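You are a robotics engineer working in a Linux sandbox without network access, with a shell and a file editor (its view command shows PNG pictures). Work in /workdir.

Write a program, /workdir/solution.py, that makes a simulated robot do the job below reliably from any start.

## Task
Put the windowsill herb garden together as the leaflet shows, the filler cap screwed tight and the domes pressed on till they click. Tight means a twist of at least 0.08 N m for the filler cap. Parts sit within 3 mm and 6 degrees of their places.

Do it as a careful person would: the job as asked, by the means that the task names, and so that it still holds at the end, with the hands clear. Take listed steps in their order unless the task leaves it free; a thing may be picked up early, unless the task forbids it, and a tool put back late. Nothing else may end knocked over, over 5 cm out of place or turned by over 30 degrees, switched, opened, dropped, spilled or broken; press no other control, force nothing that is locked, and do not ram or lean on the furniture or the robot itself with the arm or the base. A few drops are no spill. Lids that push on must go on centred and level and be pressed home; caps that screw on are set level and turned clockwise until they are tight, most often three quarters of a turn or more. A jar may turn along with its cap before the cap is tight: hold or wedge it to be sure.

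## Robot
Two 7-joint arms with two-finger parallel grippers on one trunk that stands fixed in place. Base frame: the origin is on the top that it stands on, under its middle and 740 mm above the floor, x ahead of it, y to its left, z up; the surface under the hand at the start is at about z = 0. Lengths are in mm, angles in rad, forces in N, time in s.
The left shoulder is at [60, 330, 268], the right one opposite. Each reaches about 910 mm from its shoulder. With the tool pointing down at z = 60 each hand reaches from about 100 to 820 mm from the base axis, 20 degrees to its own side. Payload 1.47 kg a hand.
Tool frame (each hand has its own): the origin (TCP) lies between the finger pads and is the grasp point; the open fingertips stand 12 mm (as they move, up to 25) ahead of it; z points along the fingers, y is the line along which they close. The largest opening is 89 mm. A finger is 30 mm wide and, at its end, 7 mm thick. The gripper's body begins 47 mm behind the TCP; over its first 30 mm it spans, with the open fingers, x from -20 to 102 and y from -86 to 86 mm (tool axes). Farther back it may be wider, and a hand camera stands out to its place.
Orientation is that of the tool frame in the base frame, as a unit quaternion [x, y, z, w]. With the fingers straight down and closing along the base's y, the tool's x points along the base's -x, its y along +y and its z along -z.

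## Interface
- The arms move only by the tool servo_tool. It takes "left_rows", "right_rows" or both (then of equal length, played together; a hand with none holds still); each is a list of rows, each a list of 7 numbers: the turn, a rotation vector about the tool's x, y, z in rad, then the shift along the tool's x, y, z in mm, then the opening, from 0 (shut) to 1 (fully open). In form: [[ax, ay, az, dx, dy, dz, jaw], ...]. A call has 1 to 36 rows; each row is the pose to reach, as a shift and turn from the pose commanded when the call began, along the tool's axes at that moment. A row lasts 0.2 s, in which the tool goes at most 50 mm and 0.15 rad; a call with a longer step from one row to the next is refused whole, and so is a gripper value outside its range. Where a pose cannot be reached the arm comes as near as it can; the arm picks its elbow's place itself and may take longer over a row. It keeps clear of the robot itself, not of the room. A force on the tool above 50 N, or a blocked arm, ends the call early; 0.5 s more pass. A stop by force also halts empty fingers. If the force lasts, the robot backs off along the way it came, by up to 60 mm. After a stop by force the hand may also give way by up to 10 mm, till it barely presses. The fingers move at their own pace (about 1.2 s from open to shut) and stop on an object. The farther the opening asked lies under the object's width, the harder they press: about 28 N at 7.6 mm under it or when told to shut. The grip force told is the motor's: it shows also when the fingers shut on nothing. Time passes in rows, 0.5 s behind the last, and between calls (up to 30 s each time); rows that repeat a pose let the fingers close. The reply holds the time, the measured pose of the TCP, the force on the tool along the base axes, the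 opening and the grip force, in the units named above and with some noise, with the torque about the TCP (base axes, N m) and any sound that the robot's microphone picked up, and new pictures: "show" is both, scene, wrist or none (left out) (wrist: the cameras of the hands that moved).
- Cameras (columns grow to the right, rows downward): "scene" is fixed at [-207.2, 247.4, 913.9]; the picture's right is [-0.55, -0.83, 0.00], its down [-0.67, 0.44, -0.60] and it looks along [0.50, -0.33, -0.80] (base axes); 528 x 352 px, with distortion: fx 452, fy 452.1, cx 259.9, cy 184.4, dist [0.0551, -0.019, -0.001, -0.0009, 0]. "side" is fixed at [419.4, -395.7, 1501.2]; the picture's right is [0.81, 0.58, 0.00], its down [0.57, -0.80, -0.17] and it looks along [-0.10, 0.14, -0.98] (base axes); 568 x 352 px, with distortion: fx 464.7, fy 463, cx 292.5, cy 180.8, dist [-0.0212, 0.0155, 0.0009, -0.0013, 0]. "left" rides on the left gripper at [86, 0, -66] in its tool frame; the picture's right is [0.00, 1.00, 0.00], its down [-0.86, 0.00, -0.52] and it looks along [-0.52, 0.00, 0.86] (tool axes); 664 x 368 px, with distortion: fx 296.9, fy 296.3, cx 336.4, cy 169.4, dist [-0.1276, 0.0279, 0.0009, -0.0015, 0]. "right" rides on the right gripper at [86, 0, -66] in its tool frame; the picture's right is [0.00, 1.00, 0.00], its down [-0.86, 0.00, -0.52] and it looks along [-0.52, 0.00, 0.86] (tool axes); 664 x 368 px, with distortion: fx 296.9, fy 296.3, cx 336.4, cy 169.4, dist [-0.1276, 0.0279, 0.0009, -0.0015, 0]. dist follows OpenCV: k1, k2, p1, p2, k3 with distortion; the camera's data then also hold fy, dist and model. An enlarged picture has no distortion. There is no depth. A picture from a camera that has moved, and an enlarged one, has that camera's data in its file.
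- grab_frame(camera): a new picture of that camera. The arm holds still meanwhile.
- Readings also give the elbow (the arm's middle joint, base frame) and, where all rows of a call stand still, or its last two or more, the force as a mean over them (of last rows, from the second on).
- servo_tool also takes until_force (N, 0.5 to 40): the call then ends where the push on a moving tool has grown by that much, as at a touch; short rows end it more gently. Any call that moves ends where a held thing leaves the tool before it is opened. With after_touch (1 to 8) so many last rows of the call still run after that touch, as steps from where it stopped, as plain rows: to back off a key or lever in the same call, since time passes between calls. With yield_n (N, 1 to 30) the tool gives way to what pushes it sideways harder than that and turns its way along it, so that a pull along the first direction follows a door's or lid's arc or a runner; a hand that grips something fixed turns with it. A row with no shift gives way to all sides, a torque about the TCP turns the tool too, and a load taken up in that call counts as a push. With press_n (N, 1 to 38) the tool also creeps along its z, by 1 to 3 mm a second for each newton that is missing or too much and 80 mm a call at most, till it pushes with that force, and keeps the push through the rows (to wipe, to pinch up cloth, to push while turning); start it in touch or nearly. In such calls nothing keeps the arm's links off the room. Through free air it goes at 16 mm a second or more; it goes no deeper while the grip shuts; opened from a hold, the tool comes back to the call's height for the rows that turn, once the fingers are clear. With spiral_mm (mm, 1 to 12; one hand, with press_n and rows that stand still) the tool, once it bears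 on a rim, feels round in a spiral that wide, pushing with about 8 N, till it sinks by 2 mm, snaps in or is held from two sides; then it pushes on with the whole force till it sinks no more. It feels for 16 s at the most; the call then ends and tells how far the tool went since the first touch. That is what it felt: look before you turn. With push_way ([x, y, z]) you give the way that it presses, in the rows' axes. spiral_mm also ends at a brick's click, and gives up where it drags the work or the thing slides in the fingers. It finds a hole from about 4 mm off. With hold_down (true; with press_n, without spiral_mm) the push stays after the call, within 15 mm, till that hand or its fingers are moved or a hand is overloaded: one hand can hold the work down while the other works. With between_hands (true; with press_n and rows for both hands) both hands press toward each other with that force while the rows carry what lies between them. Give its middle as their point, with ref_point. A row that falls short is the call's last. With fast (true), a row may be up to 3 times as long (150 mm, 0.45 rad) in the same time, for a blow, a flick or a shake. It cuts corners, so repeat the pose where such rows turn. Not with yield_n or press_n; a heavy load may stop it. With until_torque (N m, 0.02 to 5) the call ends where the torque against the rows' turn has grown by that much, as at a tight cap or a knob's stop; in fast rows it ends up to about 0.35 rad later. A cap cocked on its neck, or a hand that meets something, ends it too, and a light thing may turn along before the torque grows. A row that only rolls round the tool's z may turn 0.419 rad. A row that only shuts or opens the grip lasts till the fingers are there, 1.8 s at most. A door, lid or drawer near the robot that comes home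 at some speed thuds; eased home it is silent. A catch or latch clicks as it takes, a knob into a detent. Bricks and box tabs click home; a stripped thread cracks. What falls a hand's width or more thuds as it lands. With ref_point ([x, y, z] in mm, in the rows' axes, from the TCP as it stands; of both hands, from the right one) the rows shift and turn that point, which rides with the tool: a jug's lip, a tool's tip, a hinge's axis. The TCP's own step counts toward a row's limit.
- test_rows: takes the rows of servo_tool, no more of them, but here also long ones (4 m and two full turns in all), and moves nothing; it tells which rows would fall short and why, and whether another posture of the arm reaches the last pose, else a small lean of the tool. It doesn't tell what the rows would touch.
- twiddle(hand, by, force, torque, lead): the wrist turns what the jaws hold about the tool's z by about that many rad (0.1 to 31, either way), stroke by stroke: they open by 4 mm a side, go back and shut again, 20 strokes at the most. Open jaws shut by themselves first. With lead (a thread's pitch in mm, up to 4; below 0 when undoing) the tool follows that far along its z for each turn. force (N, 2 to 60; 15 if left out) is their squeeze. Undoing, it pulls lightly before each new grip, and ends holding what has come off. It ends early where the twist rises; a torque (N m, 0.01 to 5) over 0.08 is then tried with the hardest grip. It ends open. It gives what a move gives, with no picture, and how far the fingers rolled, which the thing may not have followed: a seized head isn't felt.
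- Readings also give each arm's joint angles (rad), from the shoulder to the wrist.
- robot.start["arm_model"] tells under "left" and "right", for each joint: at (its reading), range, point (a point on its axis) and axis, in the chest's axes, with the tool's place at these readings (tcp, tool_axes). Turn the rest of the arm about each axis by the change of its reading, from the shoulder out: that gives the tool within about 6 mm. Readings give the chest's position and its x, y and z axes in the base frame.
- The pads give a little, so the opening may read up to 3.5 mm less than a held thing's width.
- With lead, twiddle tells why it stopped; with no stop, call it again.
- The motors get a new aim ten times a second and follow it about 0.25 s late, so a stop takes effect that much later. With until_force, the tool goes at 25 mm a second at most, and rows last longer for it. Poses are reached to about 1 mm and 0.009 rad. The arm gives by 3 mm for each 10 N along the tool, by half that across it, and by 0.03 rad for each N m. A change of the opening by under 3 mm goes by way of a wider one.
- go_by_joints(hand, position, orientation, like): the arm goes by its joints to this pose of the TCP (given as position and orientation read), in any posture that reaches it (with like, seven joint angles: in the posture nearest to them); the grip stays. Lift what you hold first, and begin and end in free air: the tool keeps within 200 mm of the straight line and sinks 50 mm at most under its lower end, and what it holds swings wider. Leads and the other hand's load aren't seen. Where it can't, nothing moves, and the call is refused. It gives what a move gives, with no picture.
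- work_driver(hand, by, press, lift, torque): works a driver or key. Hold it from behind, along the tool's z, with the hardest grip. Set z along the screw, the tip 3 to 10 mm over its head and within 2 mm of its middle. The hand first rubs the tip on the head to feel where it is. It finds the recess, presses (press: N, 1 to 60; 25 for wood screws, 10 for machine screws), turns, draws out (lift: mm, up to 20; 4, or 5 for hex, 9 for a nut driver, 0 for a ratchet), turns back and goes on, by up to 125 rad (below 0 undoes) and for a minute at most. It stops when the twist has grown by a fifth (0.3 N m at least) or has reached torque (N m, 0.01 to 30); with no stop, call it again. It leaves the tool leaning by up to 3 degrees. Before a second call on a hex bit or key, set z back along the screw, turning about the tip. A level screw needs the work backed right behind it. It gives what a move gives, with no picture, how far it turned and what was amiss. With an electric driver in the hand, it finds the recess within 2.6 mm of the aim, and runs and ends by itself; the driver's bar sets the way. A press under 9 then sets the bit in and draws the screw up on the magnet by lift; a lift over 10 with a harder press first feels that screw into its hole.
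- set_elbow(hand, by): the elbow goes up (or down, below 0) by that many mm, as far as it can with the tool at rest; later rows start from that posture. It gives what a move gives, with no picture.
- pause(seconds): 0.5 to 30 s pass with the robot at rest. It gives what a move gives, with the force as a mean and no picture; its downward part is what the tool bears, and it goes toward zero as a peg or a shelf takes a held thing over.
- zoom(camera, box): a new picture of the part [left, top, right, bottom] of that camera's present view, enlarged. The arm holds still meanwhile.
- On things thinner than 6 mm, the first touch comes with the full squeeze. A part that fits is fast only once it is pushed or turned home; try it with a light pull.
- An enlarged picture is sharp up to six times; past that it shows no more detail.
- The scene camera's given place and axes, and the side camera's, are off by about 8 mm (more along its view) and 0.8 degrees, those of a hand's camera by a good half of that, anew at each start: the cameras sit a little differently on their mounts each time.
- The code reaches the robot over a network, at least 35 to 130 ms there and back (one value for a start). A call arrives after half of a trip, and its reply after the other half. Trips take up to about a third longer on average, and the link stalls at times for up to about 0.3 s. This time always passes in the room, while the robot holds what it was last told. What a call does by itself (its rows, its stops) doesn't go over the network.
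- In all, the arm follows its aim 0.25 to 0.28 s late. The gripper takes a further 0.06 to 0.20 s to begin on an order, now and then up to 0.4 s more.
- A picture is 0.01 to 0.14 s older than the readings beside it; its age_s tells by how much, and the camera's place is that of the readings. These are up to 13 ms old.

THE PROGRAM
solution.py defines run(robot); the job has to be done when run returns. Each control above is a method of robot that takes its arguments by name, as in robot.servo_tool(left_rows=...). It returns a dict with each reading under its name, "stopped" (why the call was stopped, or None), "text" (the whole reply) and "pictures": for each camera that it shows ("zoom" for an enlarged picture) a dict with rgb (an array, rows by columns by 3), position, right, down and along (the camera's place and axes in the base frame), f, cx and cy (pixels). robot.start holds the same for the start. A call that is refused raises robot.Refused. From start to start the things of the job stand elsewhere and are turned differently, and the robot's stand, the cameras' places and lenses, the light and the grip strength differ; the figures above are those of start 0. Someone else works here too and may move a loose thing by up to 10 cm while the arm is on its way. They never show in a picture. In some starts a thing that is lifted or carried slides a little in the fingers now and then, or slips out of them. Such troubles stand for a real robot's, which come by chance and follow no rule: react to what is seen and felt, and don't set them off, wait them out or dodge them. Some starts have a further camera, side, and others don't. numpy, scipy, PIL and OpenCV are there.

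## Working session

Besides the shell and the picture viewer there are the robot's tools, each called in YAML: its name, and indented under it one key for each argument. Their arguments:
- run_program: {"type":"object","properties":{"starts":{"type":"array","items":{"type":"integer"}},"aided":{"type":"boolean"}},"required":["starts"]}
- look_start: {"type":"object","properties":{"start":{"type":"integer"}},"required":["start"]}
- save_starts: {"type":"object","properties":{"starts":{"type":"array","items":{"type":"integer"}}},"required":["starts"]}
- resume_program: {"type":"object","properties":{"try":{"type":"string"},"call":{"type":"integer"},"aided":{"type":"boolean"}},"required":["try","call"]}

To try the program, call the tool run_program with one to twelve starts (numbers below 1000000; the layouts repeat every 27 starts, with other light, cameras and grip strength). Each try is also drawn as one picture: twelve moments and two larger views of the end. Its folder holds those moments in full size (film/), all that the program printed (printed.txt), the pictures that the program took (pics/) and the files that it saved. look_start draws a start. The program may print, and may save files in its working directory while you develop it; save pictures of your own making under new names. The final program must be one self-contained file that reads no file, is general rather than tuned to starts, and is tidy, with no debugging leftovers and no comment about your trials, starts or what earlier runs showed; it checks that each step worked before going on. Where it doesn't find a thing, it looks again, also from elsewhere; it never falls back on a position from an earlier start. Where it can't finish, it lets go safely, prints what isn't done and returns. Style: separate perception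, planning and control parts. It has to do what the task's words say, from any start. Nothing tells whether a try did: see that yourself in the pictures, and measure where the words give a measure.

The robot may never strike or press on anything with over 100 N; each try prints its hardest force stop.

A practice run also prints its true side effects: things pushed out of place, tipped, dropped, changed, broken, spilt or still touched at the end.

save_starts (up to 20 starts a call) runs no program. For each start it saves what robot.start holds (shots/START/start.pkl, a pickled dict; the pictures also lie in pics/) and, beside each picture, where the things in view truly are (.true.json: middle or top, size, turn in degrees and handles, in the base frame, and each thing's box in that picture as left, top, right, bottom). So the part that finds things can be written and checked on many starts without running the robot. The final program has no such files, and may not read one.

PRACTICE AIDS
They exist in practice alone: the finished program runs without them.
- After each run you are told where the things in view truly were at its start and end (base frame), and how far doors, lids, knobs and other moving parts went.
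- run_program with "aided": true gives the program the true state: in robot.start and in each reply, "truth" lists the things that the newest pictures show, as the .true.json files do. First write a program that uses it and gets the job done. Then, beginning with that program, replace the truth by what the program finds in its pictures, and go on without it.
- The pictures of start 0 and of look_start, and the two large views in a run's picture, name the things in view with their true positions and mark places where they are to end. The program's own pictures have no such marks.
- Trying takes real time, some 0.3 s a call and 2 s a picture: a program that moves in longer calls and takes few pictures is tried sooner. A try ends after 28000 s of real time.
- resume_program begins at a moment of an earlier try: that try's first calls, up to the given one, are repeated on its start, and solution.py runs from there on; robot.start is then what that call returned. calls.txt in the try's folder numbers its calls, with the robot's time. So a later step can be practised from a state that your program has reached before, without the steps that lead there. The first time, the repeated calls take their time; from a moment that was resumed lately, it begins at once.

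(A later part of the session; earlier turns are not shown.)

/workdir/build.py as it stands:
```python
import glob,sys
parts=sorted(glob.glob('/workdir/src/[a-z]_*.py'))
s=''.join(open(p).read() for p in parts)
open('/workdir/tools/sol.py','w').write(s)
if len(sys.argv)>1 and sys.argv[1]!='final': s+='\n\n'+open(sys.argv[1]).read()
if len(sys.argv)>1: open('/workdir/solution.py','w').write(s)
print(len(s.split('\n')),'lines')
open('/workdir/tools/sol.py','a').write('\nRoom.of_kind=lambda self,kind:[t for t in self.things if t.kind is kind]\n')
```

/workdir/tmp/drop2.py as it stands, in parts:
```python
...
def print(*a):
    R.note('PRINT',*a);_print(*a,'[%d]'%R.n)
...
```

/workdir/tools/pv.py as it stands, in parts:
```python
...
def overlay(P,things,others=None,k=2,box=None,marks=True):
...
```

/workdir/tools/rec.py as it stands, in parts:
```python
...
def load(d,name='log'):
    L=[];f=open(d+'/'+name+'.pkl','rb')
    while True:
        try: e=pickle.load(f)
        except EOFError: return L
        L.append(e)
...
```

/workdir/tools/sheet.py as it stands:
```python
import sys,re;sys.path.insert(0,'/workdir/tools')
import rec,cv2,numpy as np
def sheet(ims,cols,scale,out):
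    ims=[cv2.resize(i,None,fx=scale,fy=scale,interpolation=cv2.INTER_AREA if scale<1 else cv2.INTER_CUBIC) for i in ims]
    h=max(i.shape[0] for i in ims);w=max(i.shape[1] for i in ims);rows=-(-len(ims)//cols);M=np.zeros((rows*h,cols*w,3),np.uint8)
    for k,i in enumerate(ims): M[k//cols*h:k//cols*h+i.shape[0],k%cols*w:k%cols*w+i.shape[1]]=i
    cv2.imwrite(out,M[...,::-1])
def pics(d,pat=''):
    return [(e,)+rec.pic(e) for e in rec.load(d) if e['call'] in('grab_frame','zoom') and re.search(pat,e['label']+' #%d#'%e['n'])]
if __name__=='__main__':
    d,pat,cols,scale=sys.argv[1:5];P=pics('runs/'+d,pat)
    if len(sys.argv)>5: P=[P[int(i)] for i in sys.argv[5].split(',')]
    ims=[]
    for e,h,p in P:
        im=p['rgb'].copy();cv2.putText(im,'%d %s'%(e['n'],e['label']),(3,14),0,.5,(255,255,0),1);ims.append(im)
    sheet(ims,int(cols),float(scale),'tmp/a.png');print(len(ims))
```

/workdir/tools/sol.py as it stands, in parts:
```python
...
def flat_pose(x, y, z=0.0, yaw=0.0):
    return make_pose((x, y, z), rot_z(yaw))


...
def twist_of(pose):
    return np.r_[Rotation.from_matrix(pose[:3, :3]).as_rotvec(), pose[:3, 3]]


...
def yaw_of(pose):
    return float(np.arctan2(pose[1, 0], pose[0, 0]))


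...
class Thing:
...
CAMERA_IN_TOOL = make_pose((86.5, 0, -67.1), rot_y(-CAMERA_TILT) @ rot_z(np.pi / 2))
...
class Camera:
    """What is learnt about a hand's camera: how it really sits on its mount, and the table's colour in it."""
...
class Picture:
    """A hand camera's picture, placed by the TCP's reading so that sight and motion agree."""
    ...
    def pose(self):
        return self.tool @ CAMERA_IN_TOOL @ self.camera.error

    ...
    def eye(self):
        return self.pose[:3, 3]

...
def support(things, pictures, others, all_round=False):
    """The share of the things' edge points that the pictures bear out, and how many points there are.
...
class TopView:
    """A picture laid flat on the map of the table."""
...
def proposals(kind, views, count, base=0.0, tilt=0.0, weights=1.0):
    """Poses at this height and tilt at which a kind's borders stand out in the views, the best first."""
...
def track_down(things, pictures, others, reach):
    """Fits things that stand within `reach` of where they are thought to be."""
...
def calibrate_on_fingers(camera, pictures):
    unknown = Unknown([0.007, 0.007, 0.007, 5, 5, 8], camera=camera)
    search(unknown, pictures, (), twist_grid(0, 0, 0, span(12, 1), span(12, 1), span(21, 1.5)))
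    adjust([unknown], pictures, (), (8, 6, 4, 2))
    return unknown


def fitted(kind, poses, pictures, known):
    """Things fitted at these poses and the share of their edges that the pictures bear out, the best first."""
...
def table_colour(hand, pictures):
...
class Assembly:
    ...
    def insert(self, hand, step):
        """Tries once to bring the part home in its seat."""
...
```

run_program:
  starts: [20,21,22,23,24,25,26,54,55,56,57,58]

```text
start 20: the program ran to its end; ended at 632 s after 467 calls; force stops 0; side effects: none; picture: runs/023_start20/film.png
truly, at the start (base frame, mm): garden tank middle [258.0, -11.0, 30.0], turned -93.0 degrees; garden deck middle [396.0, 0.0, 10.0], turned -91.0 degrees; plant basket middle [137.0, 130.0, 25.0], turned -116.0 degrees; seedling plug middle [298.0, 257.0, 33.0], turned -57.0 degrees; plant basket middle [176.0, 228.0, 25.0], turned 53.0 degrees; seedling plug middle [316.0, 192.0, 33.0], turned -47.0 degrees; plant basket middle [215.0, 315.0, 25.0], turned -143.0 degrees; seedling plug middle [396.0, 225.0, 33.0], turned 155.0 degrees; water gauge middle [316.0, -282.0, 46.0], turned -88.0 degrees; lamp post middle [386.0, -280.0, 90.0], turned -88.0 degrees; lamp bar middle [168.0, -464.0, 13.0], turned -176.0 degrees; filler cap middle [202.0, -212.0, 8.0], turned 57.0 degrees; dome middle [118.0, -116.0, 18.0], turned -85.0 degrees; dome middle [406.0, 305.0, 18.0], turned -86.0 degrees; dome middle [359.0, 395.0, 18.0], turned 140.0 degrees; garden leaflet middle [566.0, -28.0, 133.0], turned -89.0 degrees
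truly, at the end (base frame, mm): garden tank middle [258.0, -11.0, 30.0], turned -93.0 degrees; garden deck middle [244.0, -11.0, 62.0], turned -93.0 degrees; plant basket middle [244.0, -28.0, 51.0], turned -153.0 degrees; seedling plug middle [251.0, 97.0, 62.0], turned -120.0 degrees; plant basket middle [251.0, 96.0, 51.0], turned 156.0 degrees; seedling plug middle [247.0, 34.0, 62.0], turned -47.0 degrees; plant basket middle [247.0, 34.0, 51.0], turned -61.0 degrees; seedling plug middle [244.0, -28.0, 62.0], turned 123.0 degrees; water gauge middle [242.0, -73.0, 55.0], turned 8.0 degrees; lamp post middle [307.0, -13.0, 110.0], turned -3.0 degrees; lamp bar middle [270.0, -11.0, 184.0], turned -93.0 degrees; filler cap middle [239.0, -126.0, 68.0], turned -79.0 degrees; dome middle [247.0, 34.0, 88.0], turned -27.0 degrees; dome middle [244.0, -28.0, 88.0], turned -157.0 degrees; dome middle [251.0, 96.0, 88.0], turned 92.0 degrees; door panel middle [218.0, 580.0, 72.0], turned -90.0 degrees
The herb garden is put together.

start 21: the program ran to its end; ended at 668 s after 532 calls; force stops 0; side effects: none; picture: runs/023_start21/film.png
truly, at the start (base frame, mm): garden tank middle [284.0, -476.0, 30.0], turned -88.0 degrees; garden deck middle [458.0, -536.0, 10.0], turned -89.0 degrees; plant basket middle [210.0, -223.0, 25.0], turned 95.0 degrees; seedling plug middle [429.0, -197.0, 33.0], turned -115.0 degrees; plant basket middle [339.0, -220.0, 25.0], turned 170.0 degrees; seedling plug middle [422.0, -341.0, 33.0], turned 82.0 degrees; plant basket middle [249.0, 4.0, 25.0], turned -151.0 degrees; seedling plug middle [111.0, -3.0, 33.0], turned -114.0 degrees; water gauge middle [276.0, -716.0, 46.0], turned -86.0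 degrees; lamp post middle [345.0, -712.0, 90.0], turned -86.0 degrees; lamp bar middle [423.0, -863.0, 13.0], turned 14.0 degrees; filler cap middle [103.0, -495.0, 8.0], turned -133.0 degrees; dome middle [86.0, -224.0, 18.0], turned 57.0 degrees; dome middle [191.0, -115.0, 18.0], turned -144.0 degrees; dome middle [390.0, 4.0, 18.0], turned 73.0 degrees; door panel middle [362.0, 130.0, 72.0], turned -90.0 degrees
truly, at the end (base frame, mm): garden tank middle [284.0, -476.0, 30.0], turned -88.0 degrees; garden deck middle [271.0, -477.0, 62.0], turned -88.0 degrees; plant basket middle [268.0, -370.0, 51.0], turned 98.0 degrees; seedling plug middle [269.0, -432.0, 62.0], turned -171.0 degrees; plant basket middle [272.0, -494.0, 51.0], turned 97.0 degrees; seedling plug middle [272.0, -494.0, 62.0], turned 40.0 degrees; plant basket middle [270.0, -432.0, 51.0], turned -149.0 degrees; seedling plug middle [268.0, -370.0, 62.0], turned 157.0 degrees; water gauge middle [273.0, -539.0, 55.0], turned -9.0 degrees; lamp post middle [333.0, -475.0, 110.0], turned -88.0 degrees; lamp bar middle [296.0, -476.0, 184.0], turned -88.0 degrees; filler cap middle [275.0, -592.0, 68.0], turned 112.0 degrees; dome middle [268.0, -370.0, 88.0], turned -76.0 degrees; dome middle [270.0, -432.0, 88.0], turned -159.0 degrees; dome middle [272.0, -494.0, 88.0], turned 52.0 degrees; end rail middle [255.0, 720.0, 83.0], turned -90.0 degrees
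Setback: the basket isn't where it was.
The herb garden is put together.

start 22: the program ran to its end; ended at 922 s after 665 calls; force stops 0; side effects: none; picture: runs/023_start22/film.png
truly, at the start (base frame, mm): garden tank middle [291.0, -158.0, 30.0], turned -83.0 degrees; garden deck middle [445.0, -164.0, 10.0], turned -90.0 degrees; plant basket middle [134.0, 225.0, 25.0], turned 163.0 degrees; seedling plug middle [393.0, 118.0, 33.0], turned -131.0 degrees; plant basket middle [246.0, 174.0, 25.0], turned 68.0 degrees; seedling plug middle [173.0, -127.0, 33.0], turned -180.0 degrees; plant basket middle [450.0, 289.0, 25.0], turned 38.0 degrees; seedling plug middle [116.0, 64.0, 33.0], turned -65.0 degrees; water gauge middle [292.0, -386.0, 46.0], turned -87.0 degrees; lamp post middle [362.0, -382.0, 90.0], turned -87.0 degrees; lamp bar middle [420.0, -542.0, 13.0], turned -177.0 degrees; filler cap middle [488.0, -440.0, 8.0], turned -59.0 degrees; dome middle [322.0, 179.0, 18.0], turned 96.0 degrees; dome middle [489.0, 134.0, 18.0], turned 149.0 degrees; dome middle [189.0, 77.0, 18.0], turned -147.0 degrees; garden leaflet middle [614.0, -170.0, 133.0], turned -91.0 degrees
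truly, at the end (base frame, mm): garden tank middle [291.0, -158.0, 30.0], turned -83.0 degrees; garden deck middle [278.0, -160.0, 62.0], turned -83.0 degrees; plant basket middle [281.0, -177.0, 51.0], turned 126.0 degrees; seedling plug middle [281.0, -177.0, 62.0], turned 160.0 degrees; plant basket middle [266.0, -52.0, 51.0], turned -144.0 degrees; seedling plug middle [273.0, -116.0, 62.0], turned -127.0 degrees; plant basket middle [273.0, -115.0, 51.0], turned -34.0 degrees; seedling plug middle [266.0, -52.0, 62.0], turned -41.0 degrees; water gauge middle [285.0, -222.0, 55.0], turned -5.0 degrees; lamp post middle [340.0, -152.0, 110.0], turned -83.0 degrees; lamp bar middle [303.0, -157.0, 184.0], turned -83.0 degrees; filler cap middle [291.0, -274.0, 68.0], turned 114.0 degrees; dome middle [281.0, -177.0, 88.0], turned 37.0 degrees; dome middle [273.0, -115.0, 88.0], turned 155.0 degrees; dome middle [266.0, -52.0, 88.0], turned -170.0 degrees; knob stile middle [206.0, 730.0, 20.0], turned -91.0 degrees
Setback: the basket isn't in the fingers.
Setback: the basket isn't in the fingers.
The herb garden is put together.

start 23: the program ran to its end; ended at 717 s after 539 calls; force stops 0; side effects: none; picture: runs/023_start23/film.png
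truly, at the start (base frame, mm): garden tank middle [298.0, -204.0, 30.0], turned -92.0 degrees; garden deck middle [445.0, -188.0, 10.0], turned -87.0 degrees; plant basket middle [356.0, 107.0, 25.0], turned -116.0 degrees; seedling plug middle [417.0, 288.0, 33.0], turned -80.0 degrees; plant basket middle [98.0, -173.0, 25.0], turned -116.0 degrees; seedling plug middle [115.0, 35.0, 33.0], turned -7.0 degrees; plant basket middle [131.0, 240.0, 25.0], turned -126.0 degrees; seedling plug middle [139.0, 147.0, 33.0], turned -49.0 degrees; water gauge middle [385.0, -425.0, 46.0], turned -78.0 degrees; lamp post middle [454.0, -411.0, 90.0], turned -78.0 degrees; lamp bar middle [475.0, -581.0, 13.0], turned -1.0 degrees; filler cap middle [183.0, -101.0, 8.0], turned 125.0 degrees; dome middle [248.0, 0.0, 18.0], turned 153.0 degrees; dome middle [484.0, 204.0, 18.0], turned -44.0 degrees; dome middle [221.0, 254.0, 18.0], turned 96.0 degrees; garden leaflet middle [616.0, -125.0, 133.0], turned -91.0 degrees
truly, at the end (base frame, mm): garden tank middle [299.0, -204.0, 30.0], turned -92.0 degrees; garden deck middle [285.0, -203.0, 62.0], turned -91.0 degrees; plant basket middle [285.0, -219.0, 51.0], turned -177.0 degrees; seedling plug middle [286.0, -95.0, 62.0], turned -127.0 degrees; plant basket middle [286.0, -158.0, 51.0], turned -103.0 degrees; seedling plug middle [286.0, -158.0, 62.0], turned -100.0 degrees; plant basket middle [286.0, -95.0, 51.0], turned 173.0 degrees; seedling plug middle [284.0, -219.0, 62.0], turned -111.0 degrees; water gauge middle [283.0, -266.0, 55.0], turned -20.0 degrees; lamp post middle [347.0, -205.0, 110.0], turned -2.0 degrees; lamp bar middle [311.0, -204.0, 184.0], turned -92.0 degrees; filler cap middle [282.0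, -318.0, 68.0], turned -9.0 degrees; dome middle [286.0, -158.0, 88.0], turned 166.0 degrees; dome middle [285.0, -219.0, 88.0], turned -91.0 degrees; dome middle [286.0, -95.0, 88.0], turned 169.0 degrees; knob stile middle [206.0, 730.0, 20.0], turned -91.0 degrees
The herb garden is put together.

start 24: the program ran to its end; ended at 721 s after 540 calls; force stops 0; side effects: none; picture: runs/023_start24/film.png
truly, at the start (base frame, mm): garden tank middle [304.0, -201.0, 30.0], turned -90.0 degrees; garden deck middle [441.0, -211.0, 10.0], turned -91.0 degrees; plant basket middle [217.0, 34.0, 25.0], turned 5.0 degrees; seedling plug middle [229.0, 146.0, 33.0], turned -128.0 degrees; plant basket middle [60.0, 135.0, 25.0], turned -95.0 degrees; seedling plug middle [337.0, 41.0, 33.0], turned 85.0 degrees; plant basket middle [306.0, 123.0, 25.0], turned -26.0 degrees; seedling plug middle [441.0, 319.0, 33.0], turned -19.0 degrees; water gauge middle [350.0, -437.0, 46.0], turned -86.0 degrees; lamp post middle [420.0, -433.0, 90.0], turned -86.0 degrees; lamp bar middle [431.0, -606.0, 13.0], turned 141.0 degrees; filler cap middle [125.0, -190.0, 8.0], turned 16.0 degrees; dome middle [195.0, 237.0, 18.0], turned -116.0 degrees; dome middle [382.0, 126.0, 18.0], turned 179.0 degrees; dome middle [488.0, 130.0, 18.0], turned -161.0 degrees; garden leaflet middle [616.0, -170.0, 133.0], turned -89.0 degrees
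truly, at the end (base frame, mm): garden tank middle [304.0, -202.0, 30.0], turned -90.0 degrees; garden deck middle [291.0, -202.0, 62.0], turned -90.0 degrees; plant basket middle [291.0, -219.0, 51.0], turned -39.0 degrees; seedling plug middle [291.0, -157.0, 62.0], turned -172.0 degrees; plant basket middle [292.0, -95.0, 51.0], turned 176.0 degrees; seedling plug middle [292.0, -220.0, 62.0], turned 65.0 degrees; plant basket middle [292.0, -157.0, 51.0], turned -87.0 degrees; seedling plug middle [292.0, -95.0, 62.0], turned -63.0 degrees; water gauge middle [291.0, -264.0, 55.0], turned -12.0 degrees; lamp post middle [353.0, -202.0, 110.0], turned 0.0 degrees; lamp bar middle [316.0, -202.0, 184.0], turned -90.0 degrees; filler cap middle [290.0, -317.0, 68.0], turned -98.0 degrees; dome middle [292.0, -95.0, 88.0], turned -146.0 degrees; dome middle [291.0, -219.0, 88.0], turned 123.0 degrees; dome middle [292.0, -157.0, 88.0], turned -146.0 degrees; knob stile middle [206.0, 730.0, 20.0], turned -91.0 degrees
Setback: the filler cap isn't where it was.
The herb garden is put together.

start 25: the program ran to its end; ended at 651 s after 476 calls; force stops 0; side effects: none; picture: runs/023_start25/film.png
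truly, at the start (base frame, mm): garden tank middle [307.0, -141.0, 30.0], turned -87.0 degrees; garden deck middle [447.0, -182.0, 10.0], turned -89.0 degrees; plant basket middle [57.0, -127.0, 25.0], turned -126.0 degrees; seedling plug middle [324.0, 311.0, 33.0], turned -175.0 degrees; plant basket middle [552.0, 148.0, 25.0], turned 122.0 degrees; seedling plug middle [136.0, -162.0, 33.0], turned -41.0 degrees; plant basket middle [328.0, 217.0, 25.0], turned 74.0 degrees; seedling plug middle [425.0, 81.0, 33.0], turned -124.0 degrees; water gauge middle [253.0, -395.0, 46.0], turned -100.0 degrees; lamp post middle [322.0, -407.0, 90.0], turned -100.0 degrees; lamp bar middle [249.0, -521.0, 13.0], turned -179.0 degrees; filler cap middle [462.0, -396.0, 8.0], turned -31.0 degrees; dome middle [238.0, 138.0, 18.0], turned -128.0 degrees; dome middle [329.0, 80.0, 18.0], turned -8.0 degrees; dome middle [409.0, 203.0, 18.0], turned 141.0 degrees; garden leaflet middle [624.0, -180.0, 133.0], turned -90.0 degrees
truly, at the end (base frame, mm): garden tank middle [304.0, -148.0, 30.0], turned -88.0 degrees; garden deck middle [289.0, -150.0, 62.0], turned -88.0 degrees; plant basket middle [285.0, -41.0, 51.0], turned -116.0 degrees; seedling plug middle [285.0, -42.0, 62.0], turned 130.0 degrees; plant basket middle [290.0, -166.0, 51.0], turned 94.0 degrees; seedling plug middle [287.0, -103.0, 62.0], turned 10.0 degrees; plant basket middle [287.0, -104.0, 51.0], turned 31.0 degrees; seedling plug middle [289.0, -167.0, 62.0], turned -150.0 degrees; water gauge middle [291.0, -211.0, 55.0], turned -147.0 degrees; lamp post middle [352.0, -146.0, 110.0], turned -88.0 degrees; lamp bar middle [316.0, -147.0, 185.0], turned -87.0 degrees; filler cap middle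 [294.0, -264.0, 68.0], turned 168.0 degrees; dome middle [285.0, -41.0, 88.0], turned -125.0 degrees; dome middle [290.0, -166.0, 88.0], turned -35.0 degrees; dome middle [287.0, -104.0, 88.0], turned 129.0 degrees; knob stile middle [206.0, 730.0, 20.0], turned -91.0 degrees
The herb garden is put together.

start 26: the program ran to its end; ended at 680 s after 490 calls; force stops 0; side effects: none; picture: runs/023_start26/film.png
truly, at the start (base frame, mm): garden tank middle [305.0, -99.0, 30.0], turned -90.0 degrees; garden deck middle [450.0, -85.0, 10.0], turned -91.0 degrees; plant basket middle [144.0, 204.0, 25.0], turned -118.0 degrees; seedling plug middle [150.0, -88.0, 33.0], turned 165.0 degrees; plant basket middle [224.0, 196.0, 25.0], turned 80.0 degrees; seedling plug middle [199.0, -13.0, 33.0], turned 165.0 degrees; plant basket middle [179.0, 374.0, 25.0], turned -17.0 degrees; seedling plug middle [381.0, 241.0, 33.0], turned 124.0 degrees; water gauge middle [294.0, -312.0, 46.0], turned -91.0 degrees; lamp post middle [364.0, -313.0, 90.0], turned -91.0 degrees; lamp bar middle [422.0, -448.0, 13.0], turned 4.0 degrees; filler cap middle [208.0, -321.0, 8.0], turned 102.0 degrees; dome middle [509.0, 221.0, 18.0], turned -16.0 degrees; dome middle [423.0, 112.0, 18.0], turned -50.0 degrees; dome middle [348.0, 351.0, 18.0], turned 38.0 degrees; post holder middle [329.0, -312.0, 17.0], turned -91.0 degrees
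truly, at the end (base frame, mm): garden tank middle [305.0, -99.0, 30.0], turned -90.0 degrees; garden deck middle [292.0, -99.0, 62.0], turned -90.0 degrees; plant basket middle [292.0, -53.0, 51.0], turned 2.0 degrees; seedling plug middle [293.0, -53.0, 62.0], turned -166.0 degrees; plant basket middle [293.0, -115.0, 51.0], turned 21.0 degrees; seedling plug middle [293.0, 8.0, 62.0], turned -120.0 degrees; plant basket middle [293.0, 8.0, 51.0], turned -62.0 degrees; seedling plug middle [293.0, -115.0, 62.0], turned 81.0 degrees; water gauge middle [291.0, -162.0, 55.0], turned -32.0 degrees; lamp post middle [354.0, -99.0, 110.0], turned -90.0 degrees; lamp bar middle [317.0, -98.0, 184.0], turned -90.0 degrees; filler cap middle [291.0, -214.0, 68.0], turned -17.0 degrees; dome middle [293.0, 8.0, 88.0], turned -31.0 degrees; dome middle [293.0, -115.0, 88.0], turned -65.0 degrees; dome middle [292.0, -53.0, 88.0], turned 8.0 degrees; knob stile middle [206.0, 830.0, 20.0], turned -91.0 degrees
The herb garden is put together.

start 54: the program ran to its end; ended at 662 s after 482 calls; force stops 0; side effects: none; picture: runs/023_start54/film.png
truly, at the start (base frame, mm): garden tank middle [307.0, -192.0, 30.0], turned 96.0 degrees; garden deck middle [450.0, -230.0, 10.0], turned -91.0 degrees; plant basket middle [337.0, 69.0, 25.0], turned -50.0 degrees; seedling plug middle [249.0, 40.0, 33.0], turned 153.0 degrees; plant basket middle [474.0, -32.0, 25.0], turned 167.0 degrees; seedling plug middle [183.0, -137.0, 33.0], turned -45.0 degrees; plant basket middle [170.0, -2.0, 25.0], turned -63.0 degrees; seedling plug middle [261.0, 219.0, 33.0], turned 7.0 degrees; water gauge middle [284.0, -465.0, 46.0], turned -102.0 degrees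; lamp post middle [352.0, -480.0, 90.0], turned -102.0 degrees; lamp bar middle [323.0, -657.0, 13.0], turned 163.0 degrees; filler cap middle [472.0, -486.0, 8.0], turned 115.0 degrees; dome middle [550.0, 74.0, 18.0], turned -12.0 degrees; dome middle [109.0, 94.0, 18.0], turned -134.0 degrees; dome middle [332.0, 238.0, 18.0], turned -48.0 degrees; post holder middle [318.0, -473.0, 17.0], turned -102.0 degrees
truly, at the end (base frame, mm): garden tank middle [307.0, -192.0, 30.0], turned 96.0 degrees; garden deck middle [321.0, -191.0, 62.0], turned 96.0 degrees; plant basket middle [320.0, -175.0, 51.0], turned -104.0 degrees; seedling plug middle [320.0, -175.0, 62.0], turned 100.0 degrees; plant basket middle [334.0, -297.0, 51.0], turned 159.0 degrees; seedling plug middle [327.0, -237.0, 62.0], turned -68.0 degrees; plant basket middle [327.0, -236.0, 51.0], turned -131.0 degrees; seedling plug middle [335.0, -297.0, 62.0], turned -92.0 degrees; water gauge middle [314.0, -129.0, 55.0], turned -2.0 degrees; lamp post middle [258.0, -198.0, 110.0], turned -84.0 degrees; lamp bar middle [295.0, -194.0, 184.0], turned 96.0 degrees; filler cap middle [308.0, -77.0, 68.0], turned 5.0 degrees; dome middle [334.0, -297.0, 88.0], turned 24.0 degrees; dome middle [320.0, -175.0, 88.0], turned 142.0 degrees; dome middle [327.0, -236.0, 88.0], turned -154.0 degrees; knob stile middle [206.0, 680.0, 20.0], turned -91.0 degrees
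The herb garden is put together.

start 55: the program ran to its end; ended at 128 s after 61 calls; force stops 0; side effects: none; picture: runs/023_start55/film.png
truly, at the start (base frame, mm): garden tank middle [311.0, 152.0, 30.0], turned 93.0 degrees; garden deck middle [450.0, 104.0, 10.0], turned -89.0 degrees; plant basket middle [172.0, 96.0, 25.0], turned 56.0 degrees; seedling plug middle [453.0, 311.0, 33.0], turned -12.0 degrees; plant basket middle [303.0, 366.0, 25.0], turned -85.0 degrees; seedling plug middle [103.0, 458.0, 33.0], turned 35.0 degrees; plant basket middle [392.0, 611.0, 25.0], turned -11.0 degrees; seedling plug middle [283.0, 481.0, 33.0], turned -147.0 degrees; water gauge middle [224.0, -109.0, 46.0], turned -112.0 degrees; lamp post middle [289.0, -136.0, 90.0], turned -112.0 degrees; lamp bar middle [288.0, -295.0, 13.0], turned 155.0 degrees; filler cap middle [118.0, 24.0, 8.0], turned 83.0 degrees; dome middle [380.0, 363.0, 18.0], turned 179.0 degrees; dome middle [483.0, 471.0, 18.0], turned 25.0 degrees; dome middle [235.0, 557.0, 18.0], turned -107.0 degrees; garden leaflet middle [616.0, 114.0, 133.0], turned -89.0 degrees
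truly, at the end (base frame, mm): garden tank middle [311.0, 152.0, 30.0], turned 93.0 degrees; garden deck middle [450.0, 104.0, 10.0], turned -89.0 degrees; plant basket middle [172.0, 96.0, 25.0], turned 56.0 degrees; seedling plug middle [453.0, 311.0, 33.0], turned -12.0 degrees; plant basket middle [303.0, 366.0, 25.0], turned -85.0 degrees; seedling plug middle [103.0, 458.0, 33.0], turned 35.0 degrees; plant basket middle [392.0, 611.0, 25.0], turned -11.0 degrees; seedling plug middle [283.0, 481.0, 33.0], turned -147.0 degrees; water gauge middle [224.0, -109.0, 46.0], turned -112.0 degrees; lamp post middle [289.0, -136.0, 90.0], turned -112.0 degrees; lamp bar middle [288.0, -295.0, 13.0], turned 155.0 degrees; filler cap middle [118.0, 24.0, 8.0], turned 83.0 degrees; dome middle [380.0, 363.0, 18.0], turned 179.0 degrees; dome middle [483.0, 471.0, 18.0], turned 25.0 degrees; dome middle [235.0, 557.0, 18.0], turned -107.0 degrees; door panel middle [268.0, 730.0, 72.0], turned -90.0 degrees
Giving up: not found: deck.
Not done: a deck isn't put in; a filler cap isn't put in; a water gauge isn't put in; a basket isn't put in; a basket isn't put in; a basket isn't put in; a plug isn't put in; a plug isn't put in; a plug isn't put in; a dome isn't put in; a dome isn't put in; a dome isn't put in; a lamp post isn't put in; a lamp bar isn't put in.

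start 56: the program ran to its end; ended at 885 s after 608 calls; force stops 0; side effects: none; picture: runs/023_start56/film.png
truly, at the start (base frame, mm): garden tank middle [250.0, -256.0, 30.0], turned -113.0 degrees; garden deck middle [439.0, -275.0, 10.0], turned -87.0 degrees; plant basket middle [265.0, 62.0, 25.0], turned 49.0 degrees; seedling plug middle [339.0, -14.0, 33.0], turned 165.0 degrees; plant basket middle [238.0, 169.0, 25.0], turned 119.0 degrees; seedling plug middle [455.0, 30.0, 33.0], turned -131.0 degrees; plant basket middle [108.0, 17.0, 25.0], turned -113.0 degrees; seedling plug middle [435.0, 205.0, 33.0], turned -13.0 degrees; water gauge middle [308.0, -480.0, 46.0], turned -101.0 degrees; lamp post middle [376.0, -493.0, 90.0], turned -101.0 degrees; lamp bar middle [252.0, -715.0, 13.0], turned -147.0 degrees; filler cap middle [78.0, -484.0, 8.0], turned 124.0 degrees; dome middle [524.0, -42.0, 18.0], turned 11.0 degrees; dome middle [529.0, 71.0, 18.0], turned -126.0 degrees; dome middle [247.0, -31.0, 18.0], turned 122.0 degrees; garden leaflet middle [616.0, -342.0, 133.0], turned -88.0 degrees
truly, at the end (base frame, mm): garden tank middle [243.0, -259.0, 30.0], turned -112.0 degrees; garden deck middle [230.0, -254.0, 62.0], turned -112.0 degrees; plant basket middle [224.0, -268.0, 51.0], turned -3.0 degrees; seedling plug middle [225.0, -268.0, 62.0], turned -126.0 degrees; plant basket middle [248.0, -210.0, 51.0], turned 52.0 degrees; seedling plug middle [248.0, -210.0, 62.0], turned -168.0 degrees; plant basket middle [270.0, -154.0, 51.0], turned -59.0 degrees; seedling plug middle [270.0, -154.0, 62.0], turned -67.0 degrees; water gauge middle [208.0, -311.0, 55.0], turned -77.0 degrees; lamp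 post middle [288.0, -277.0, 110.0], turned -22.0 degrees; lamp bar middle [254.0, -263.0, 184.0], turned -112.0 degrees; filler cap middle [188.0, -360.0, 68.0], turned 44.0 degrees; dome middle [248.0, -210.0, 88.0], turned -56.0 degrees; dome middle [270.0, -154.0, 88.0], turned -178.0 degrees; dome middle [224.0, -268.0, 88.0], turned 154.0 degrees; knob stile middle [206.0, 630.0, 20.0], turned -91.0 degrees
Setback: the dome isn't where it was.
The herb garden is put together.

start 57: the program ran to its end; ended at 877 s after 662 calls; force stops 0; side effects: none; picture: runs/023_start57/film.png
truly, at the start (base frame, mm): garden tank middle [216.0, -207.0, 30.0], turned -90.0 degrees; garden deck middle [354.0, -159.0, 10.0], turned -91.0 degrees; plant basket middle [139.0, 68.0, 25.0], turned 98.0 degrees; seedling plug middle [196.0, 4.0, 33.0], turned 4.0 degrees; plant basket middle [164.0, 187.0, 25.0], turned -125.0 degrees; seedling plug middle [243.0, 90.0, 33.0], turned -141.0 degrees; plant basket middle [58.0, 230.0, 25.0], turned 48.0 degrees; seedling plug middle [257.0, 3.0, 33.0], turned -54.0 degrees; water gauge middle [289.0, -426.0, 46.0], turned -79.0 degrees; lamp post middle [358.0, -412.0, 90.0], turned -79.0 degrees; lamp bar middle [225.0, -568.0, 13.0], turned 172.0 degrees; filler cap middle [93.0, -180.0, 8.0], turned 50.0 degrees; dome middle [362.0, 84.0, 18.0], turned 178.0 degrees; dome middle [76.0, -93.0, 18.0], turned 65.0 degrees; dome middle [327.0, 250.0, 18.0], turned 9.0 degrees; post holder middle [323.0, -419.0, 17.0], turned -79.0 degrees
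truly, at the end (base frame, mm): garden tank middle [216.0, -207.0, 30.0], turned -90.0 degrees; garden deck middle [203.0, -208.0, 62.0], turned -90.0 degrees; plant basket middle [203.0, -223.0, 51.0], turned 39.0 degrees; seedling plug middle [204.0, -162.0, 62.0], turned -41.0 degrees; plant basket middle [203.0, -162.0, 51.0], turned 175.0 degrees; seedling plug middle [202.0, -224.0, 62.0], turned -125.0 degrees; plant basket middle [203.0, -101.0, 51.0], turned 34.0 degrees; seedling plug middle [203.0, -102.0, 62.0], turned -54.0 degrees; water gauge middle [203.0, -270.0, 55.0], turned -49.0 degrees; lamp post middle [265.0, -207.0, 110.0], turned 0.0 degrees; lamp bar middle [228.0, -207.0, 184.0], turned -90.0 degrees; filler cap middle [203.0, -323.0, 68.0], turned -172.0 degrees; dome middle [203.0, -223.0, 88.0], turned 119.0 degrees; dome middle [203.0, -101.0, 88.0], turned 20.0 degrees; dome middle [203.0, -162.0, 88.0], turned -52.0 degrees; knob stile middle [106.0, 730.0, 20.0], turned -91.0 degrees
The herb garden is put together.

start 58: the program ran to its end; ended at 702 s after 616 calls; force stops 0; side effects: none; picture: runs/023_start58/film.png
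truly, at the start (base frame, mm): garden tank middle [293.0, -345.0, 30.0], turned -88.0 degrees; garden deck middle [456.0, -338.0, 10.0], turned -94.0 degrees; plant basket middle [194.0, -134.0, 25.0], turned -79.0 degrees; seedling plug middle [175.0, -302.0, 33.0], turned -134.0 degrees; plant basket middle [241.0, -38.0, 25.0], turned 157.0 degrees; seedling plug middle [504.0, 126.0, 33.0], turned 126.0 degrees; plant basket middle [337.0, 124.0, 25.0], turned 78.0 degrees; seedling plug middle [429.0, -132.0, 33.0], turned 81.0 degrees; water gauge middle [322.0, -558.0, 46.0], turned -99.0 degrees; lamp post middle [391.0, -569.0, 90.0], turned -99.0 degrees; lamp bar middle [263.0, -754.0, 13.0], turned 28.0 degrees; filler cap middle [177.0, -540.0, 8.0], turned 83.0 degrees; dome middle [235.0, 69.0, 18.0], turned -178.0 degrees; dome middle [461.0, 28.0, 18.0], turned 51.0 degrees; dome middle [436.0, -52.0, 18.0], turned 103.0 degrees; post holder middle [356.0, -563.0, 17.0], turned -99.0 degrees
truly, at the end (base frame, mm): garden tank middle [285.0, -350.0, 30.0], turned -89.0 degrees; garden deck middle [271.0, -349.0, 62.0], turned -89.0 degrees; plant basket middle [271.0, -241.0, 51.0], turned -79.0 degrees; seedling plug middle [272.0, -241.0, 62.0], turned -103.0 degrees; plant basket middle [272.0, -366.0, 51.0], turned 175.0 degrees; seedling plug middle [273.0, -303.0, 62.0], turned 68.0 degrees; plant basket middle [272.0, -303.0, 51.0], turned 124.0 degrees; seedling plug middle [272.0, -366.0, 62.0], turned 100.0 degrees; water gauge middle [272.0, -411.0, 55.0], turned -40.0 degrees; lamp post middle [334.0, -349.0, 110.0], turned -89.0 degrees; lamp bar middle [297.0, -350.0, 184.0], turned -89.0 degrees; filler cap middle [272.0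, -464.0, 68.0], turned -78.0 degrees; dome middle [272.0, -366.0, 88.0], turned 137.0 degrees; dome middle [271.0, -241.0, 88.0], turned 82.0 degrees; dome middle [272.0, -303.0, 88.0], turned 119.0 degrees; end rail middle [255.0, 870.0, 83.0], turned -90.0 degrees
The herb garden is put together.
```

```bash
cd /workdir; cp solution.py tmp/final_023.py; ls runs/023_start55/pics | head -8; ls runs/023_start55/pics | wc -l; head -12 runs/023_start55/calls.txt | cut -c1-250; cat runs/023_start55/pics/$(ls runs/023_start55/pics | grep json | sed -n 6p) | tr -d ' \n' | cut -c1-900
```

```text
000_left.json
000_left.png
000_right.json
000_right.png
000_scene.json
000_scene.png
000_side.json
000_side.png
52
1 1.1 s servo_tool
2 2.2 s servo_tool
3 4.5 s go_by_joints
4 6.9 s go_by_joints
5 10.7 s go_by_joints
6 10.7 s grab_frame
7 12.1 s go_by_joints
8 12.2 s grab_frame
9 13.6 s go_by_joints
10 13.7 s grab_frame
11 15.2 s go_by_joints
12 15.2 s grab_frame
{"position":[412.6,83.2,470.6],"right":[-0.5708,-0.8211,0.0044],"down":[-0.8211,0.5708,0.0043],"along":[-0.0061,-0.0012,-1.0],"f":296.9,"cx":336.4,"cy":169.4,"fy":296.3,"dist":[-0.1276,0.0279,0.0009,-0.0015,0],"model":"radial","age_s":0.031}
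```

```bash
cd /workdir; cat > tools/fv.py <<'E'
"""pictures of a run of the final file"""
import json
from pv import *
def pictures(run,gap=88.8):
    cams={h:S.Camera() for h in S.HANDS};P=[]
    for f in sorted(glob.glob('/workdir/runs/%s/pics/*.json'%run)):
        n,h=os.path.basename(f)[:-5].split('_')[:2]
        if int(n)==0 or h not in cams: continue
        d=json.load(open(f));d['rgb']=cv2.imread(f[:-5]+'.png')[...,::-1].copy()
        p=S.Picture(cams[h],d,np.zeros(3),gap);tcp=np.array(d['position'])-p.tool[:3,:3]@S.CAMERA_IN_TOOL[:3,3]
        p=S.Picture(cams[h],d,tcp,gap);p.hand=h;p.n=int(n);P.append(p)
    return cams,P
E
cat > tmp/w2.py <<'E'
import sys;sys.path.insert(0,'tools')
from fv import *
cams,P=pictures('023_start55');print([(p.n,p.hand[0]) for p in P])
for ps in (P[:12],P):
    for h,c in cams.items():
        own=[p for p in ps if p.hand==h];c.error=np.eye(4)
        if c.table is None: c.table=S.table_colour(h,own)
        S.calibrate_on_fingers(c,own);print(h,c.table,S.twist_of(c.error)*[57,57,57,1,1,1])
    views=[S.TopView(p) for p in ps];pr=S.proposals(S.DECK,views,7)
    print([(p[:2,3].round().tolist(),round(np.degrees(S.yaw_of(p)))) for p in pr])
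    for sh,t in S.fitted(S.DECK,pr+[S.flat_pose(450,104,0,np.radians(-89))],ps,[]): print('  %.2f'%sh,t.pose[:2,3],np.degrees(S.yaw_of(t.pose)).round(1))
t=S.Thing(S.DECK,S.flat_pose(450,104,0,np.radians(-89)));S.track_down([t],P,[],6)
sel=[p for p in P if S.support([t],[p],[])[1]>60];print([(p.n,p.hand[0],np.round(S.support([t],[p],[]),2).tolist()) for p in sel])
ims=[overlay(p,[t],[],1) for p in sel[:4]];cv2.imwrite('tmp/a.png',np.vstack([np.hstack(ims[:2]),np.hstack(ims[2:4])])[...,::-1])
E
python3 build.py >/dev/null; python3 tmp/w2.py
```

```text
[(7, 'l'), (10, 'l'), (12, 'l'), (14, 'l'), (16, 'l'), (19, 'l'), (24, 'r'), (26, 'r'), (28, 'r'), (30, 'r'), (33, 'r'), (35, 'r'), (43, 'l'), (45, 'l'), (49, 'l'), (51, 'l'), (54, 'l'), (61, 'r'), (64, 'r'), (67, 'r'), (70, 'r'), (72, 'r')]
left [142. 146. 127.] [-0.43  0.21 -0.53  1.95 -0.44 -7.06]
right [129. 132. 111.] [ 0.23  0.21 -0.04  2.97  2.48  3.13]
[([448.0, 104.0], -91), ([448.0, 196.0], 92), ([448.0, 164.0], -87), ([448.0, 136.0], 92), ([452.0, 44.0], -87), ([444.0, 256.0], 92), ([452.0, 72.0], 92)]
  0.63 [449.6  104.13] -89.8
  0.63 [449.66 104.1 ] -89.8
  0.51 [449.4  195.48] 90.2
  0.42 [449.42 134.09] 90.1
  0.41 [449.89 165.15] -89.3
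  0.39 [450.91  41.99] -89.1
  0.37 [448.56 257.1 ] 90.7
  0.31 [449.8   72.21] 90.1
left [142. 146. 127.] [-0.52  0.3  -0.57  1.73 -0.61 -7.  ]
right [129. 132. 111.] [ 0.25  0.24 -0.05  2.89  2.52  3.12]
[([448.0, 104.0], -91), ([448.0, 196.0], 92), ([448.0, 164.0], -91), ([448.0, 136.0], 92), ([452.0, 44.0], -87), ([444.0, 256.0], 92), ([452.0, 72.0], 92)]
  0.75 [449.5  103.85] -89.5
  0.74 [449.49 103.86] -89.5
  0.58 [448.71 195.39] 90.4
  0.50 [449.21 133.92] 90.5
  0.49 [448.95 165.24] -89.4
  0.47 [450.11  41.77] -89.4
  0.41 [448.07 257.11] 90.5
  0.37 [449.79  72.07] 90.5
[(7, 'l', [0.71, 272.0]), (10, 'l', [0.81, 272.0]), (12, 'l', [0.85, 272.0]), (14, 'l', [0.55, 100.0]), (24, 'r', [0.6, 164.0]), (26, 'r', [0.88, 272.0]), (28, 'r', [0.82, 272.0]), (43, 'l', [0.5, 272.0]), (45, 'l', [0.82, 272.0]), (49, 'l', [0.78, 272.0]), (51, 'l', [0.68, 272.0]), (61, 'r', [0.52, 192.0]), (64, 'r', [0.71, 137.0]), (67, 'r', [0.95, 272.0]), (70, 'r', [0.87, 163.0])]
```

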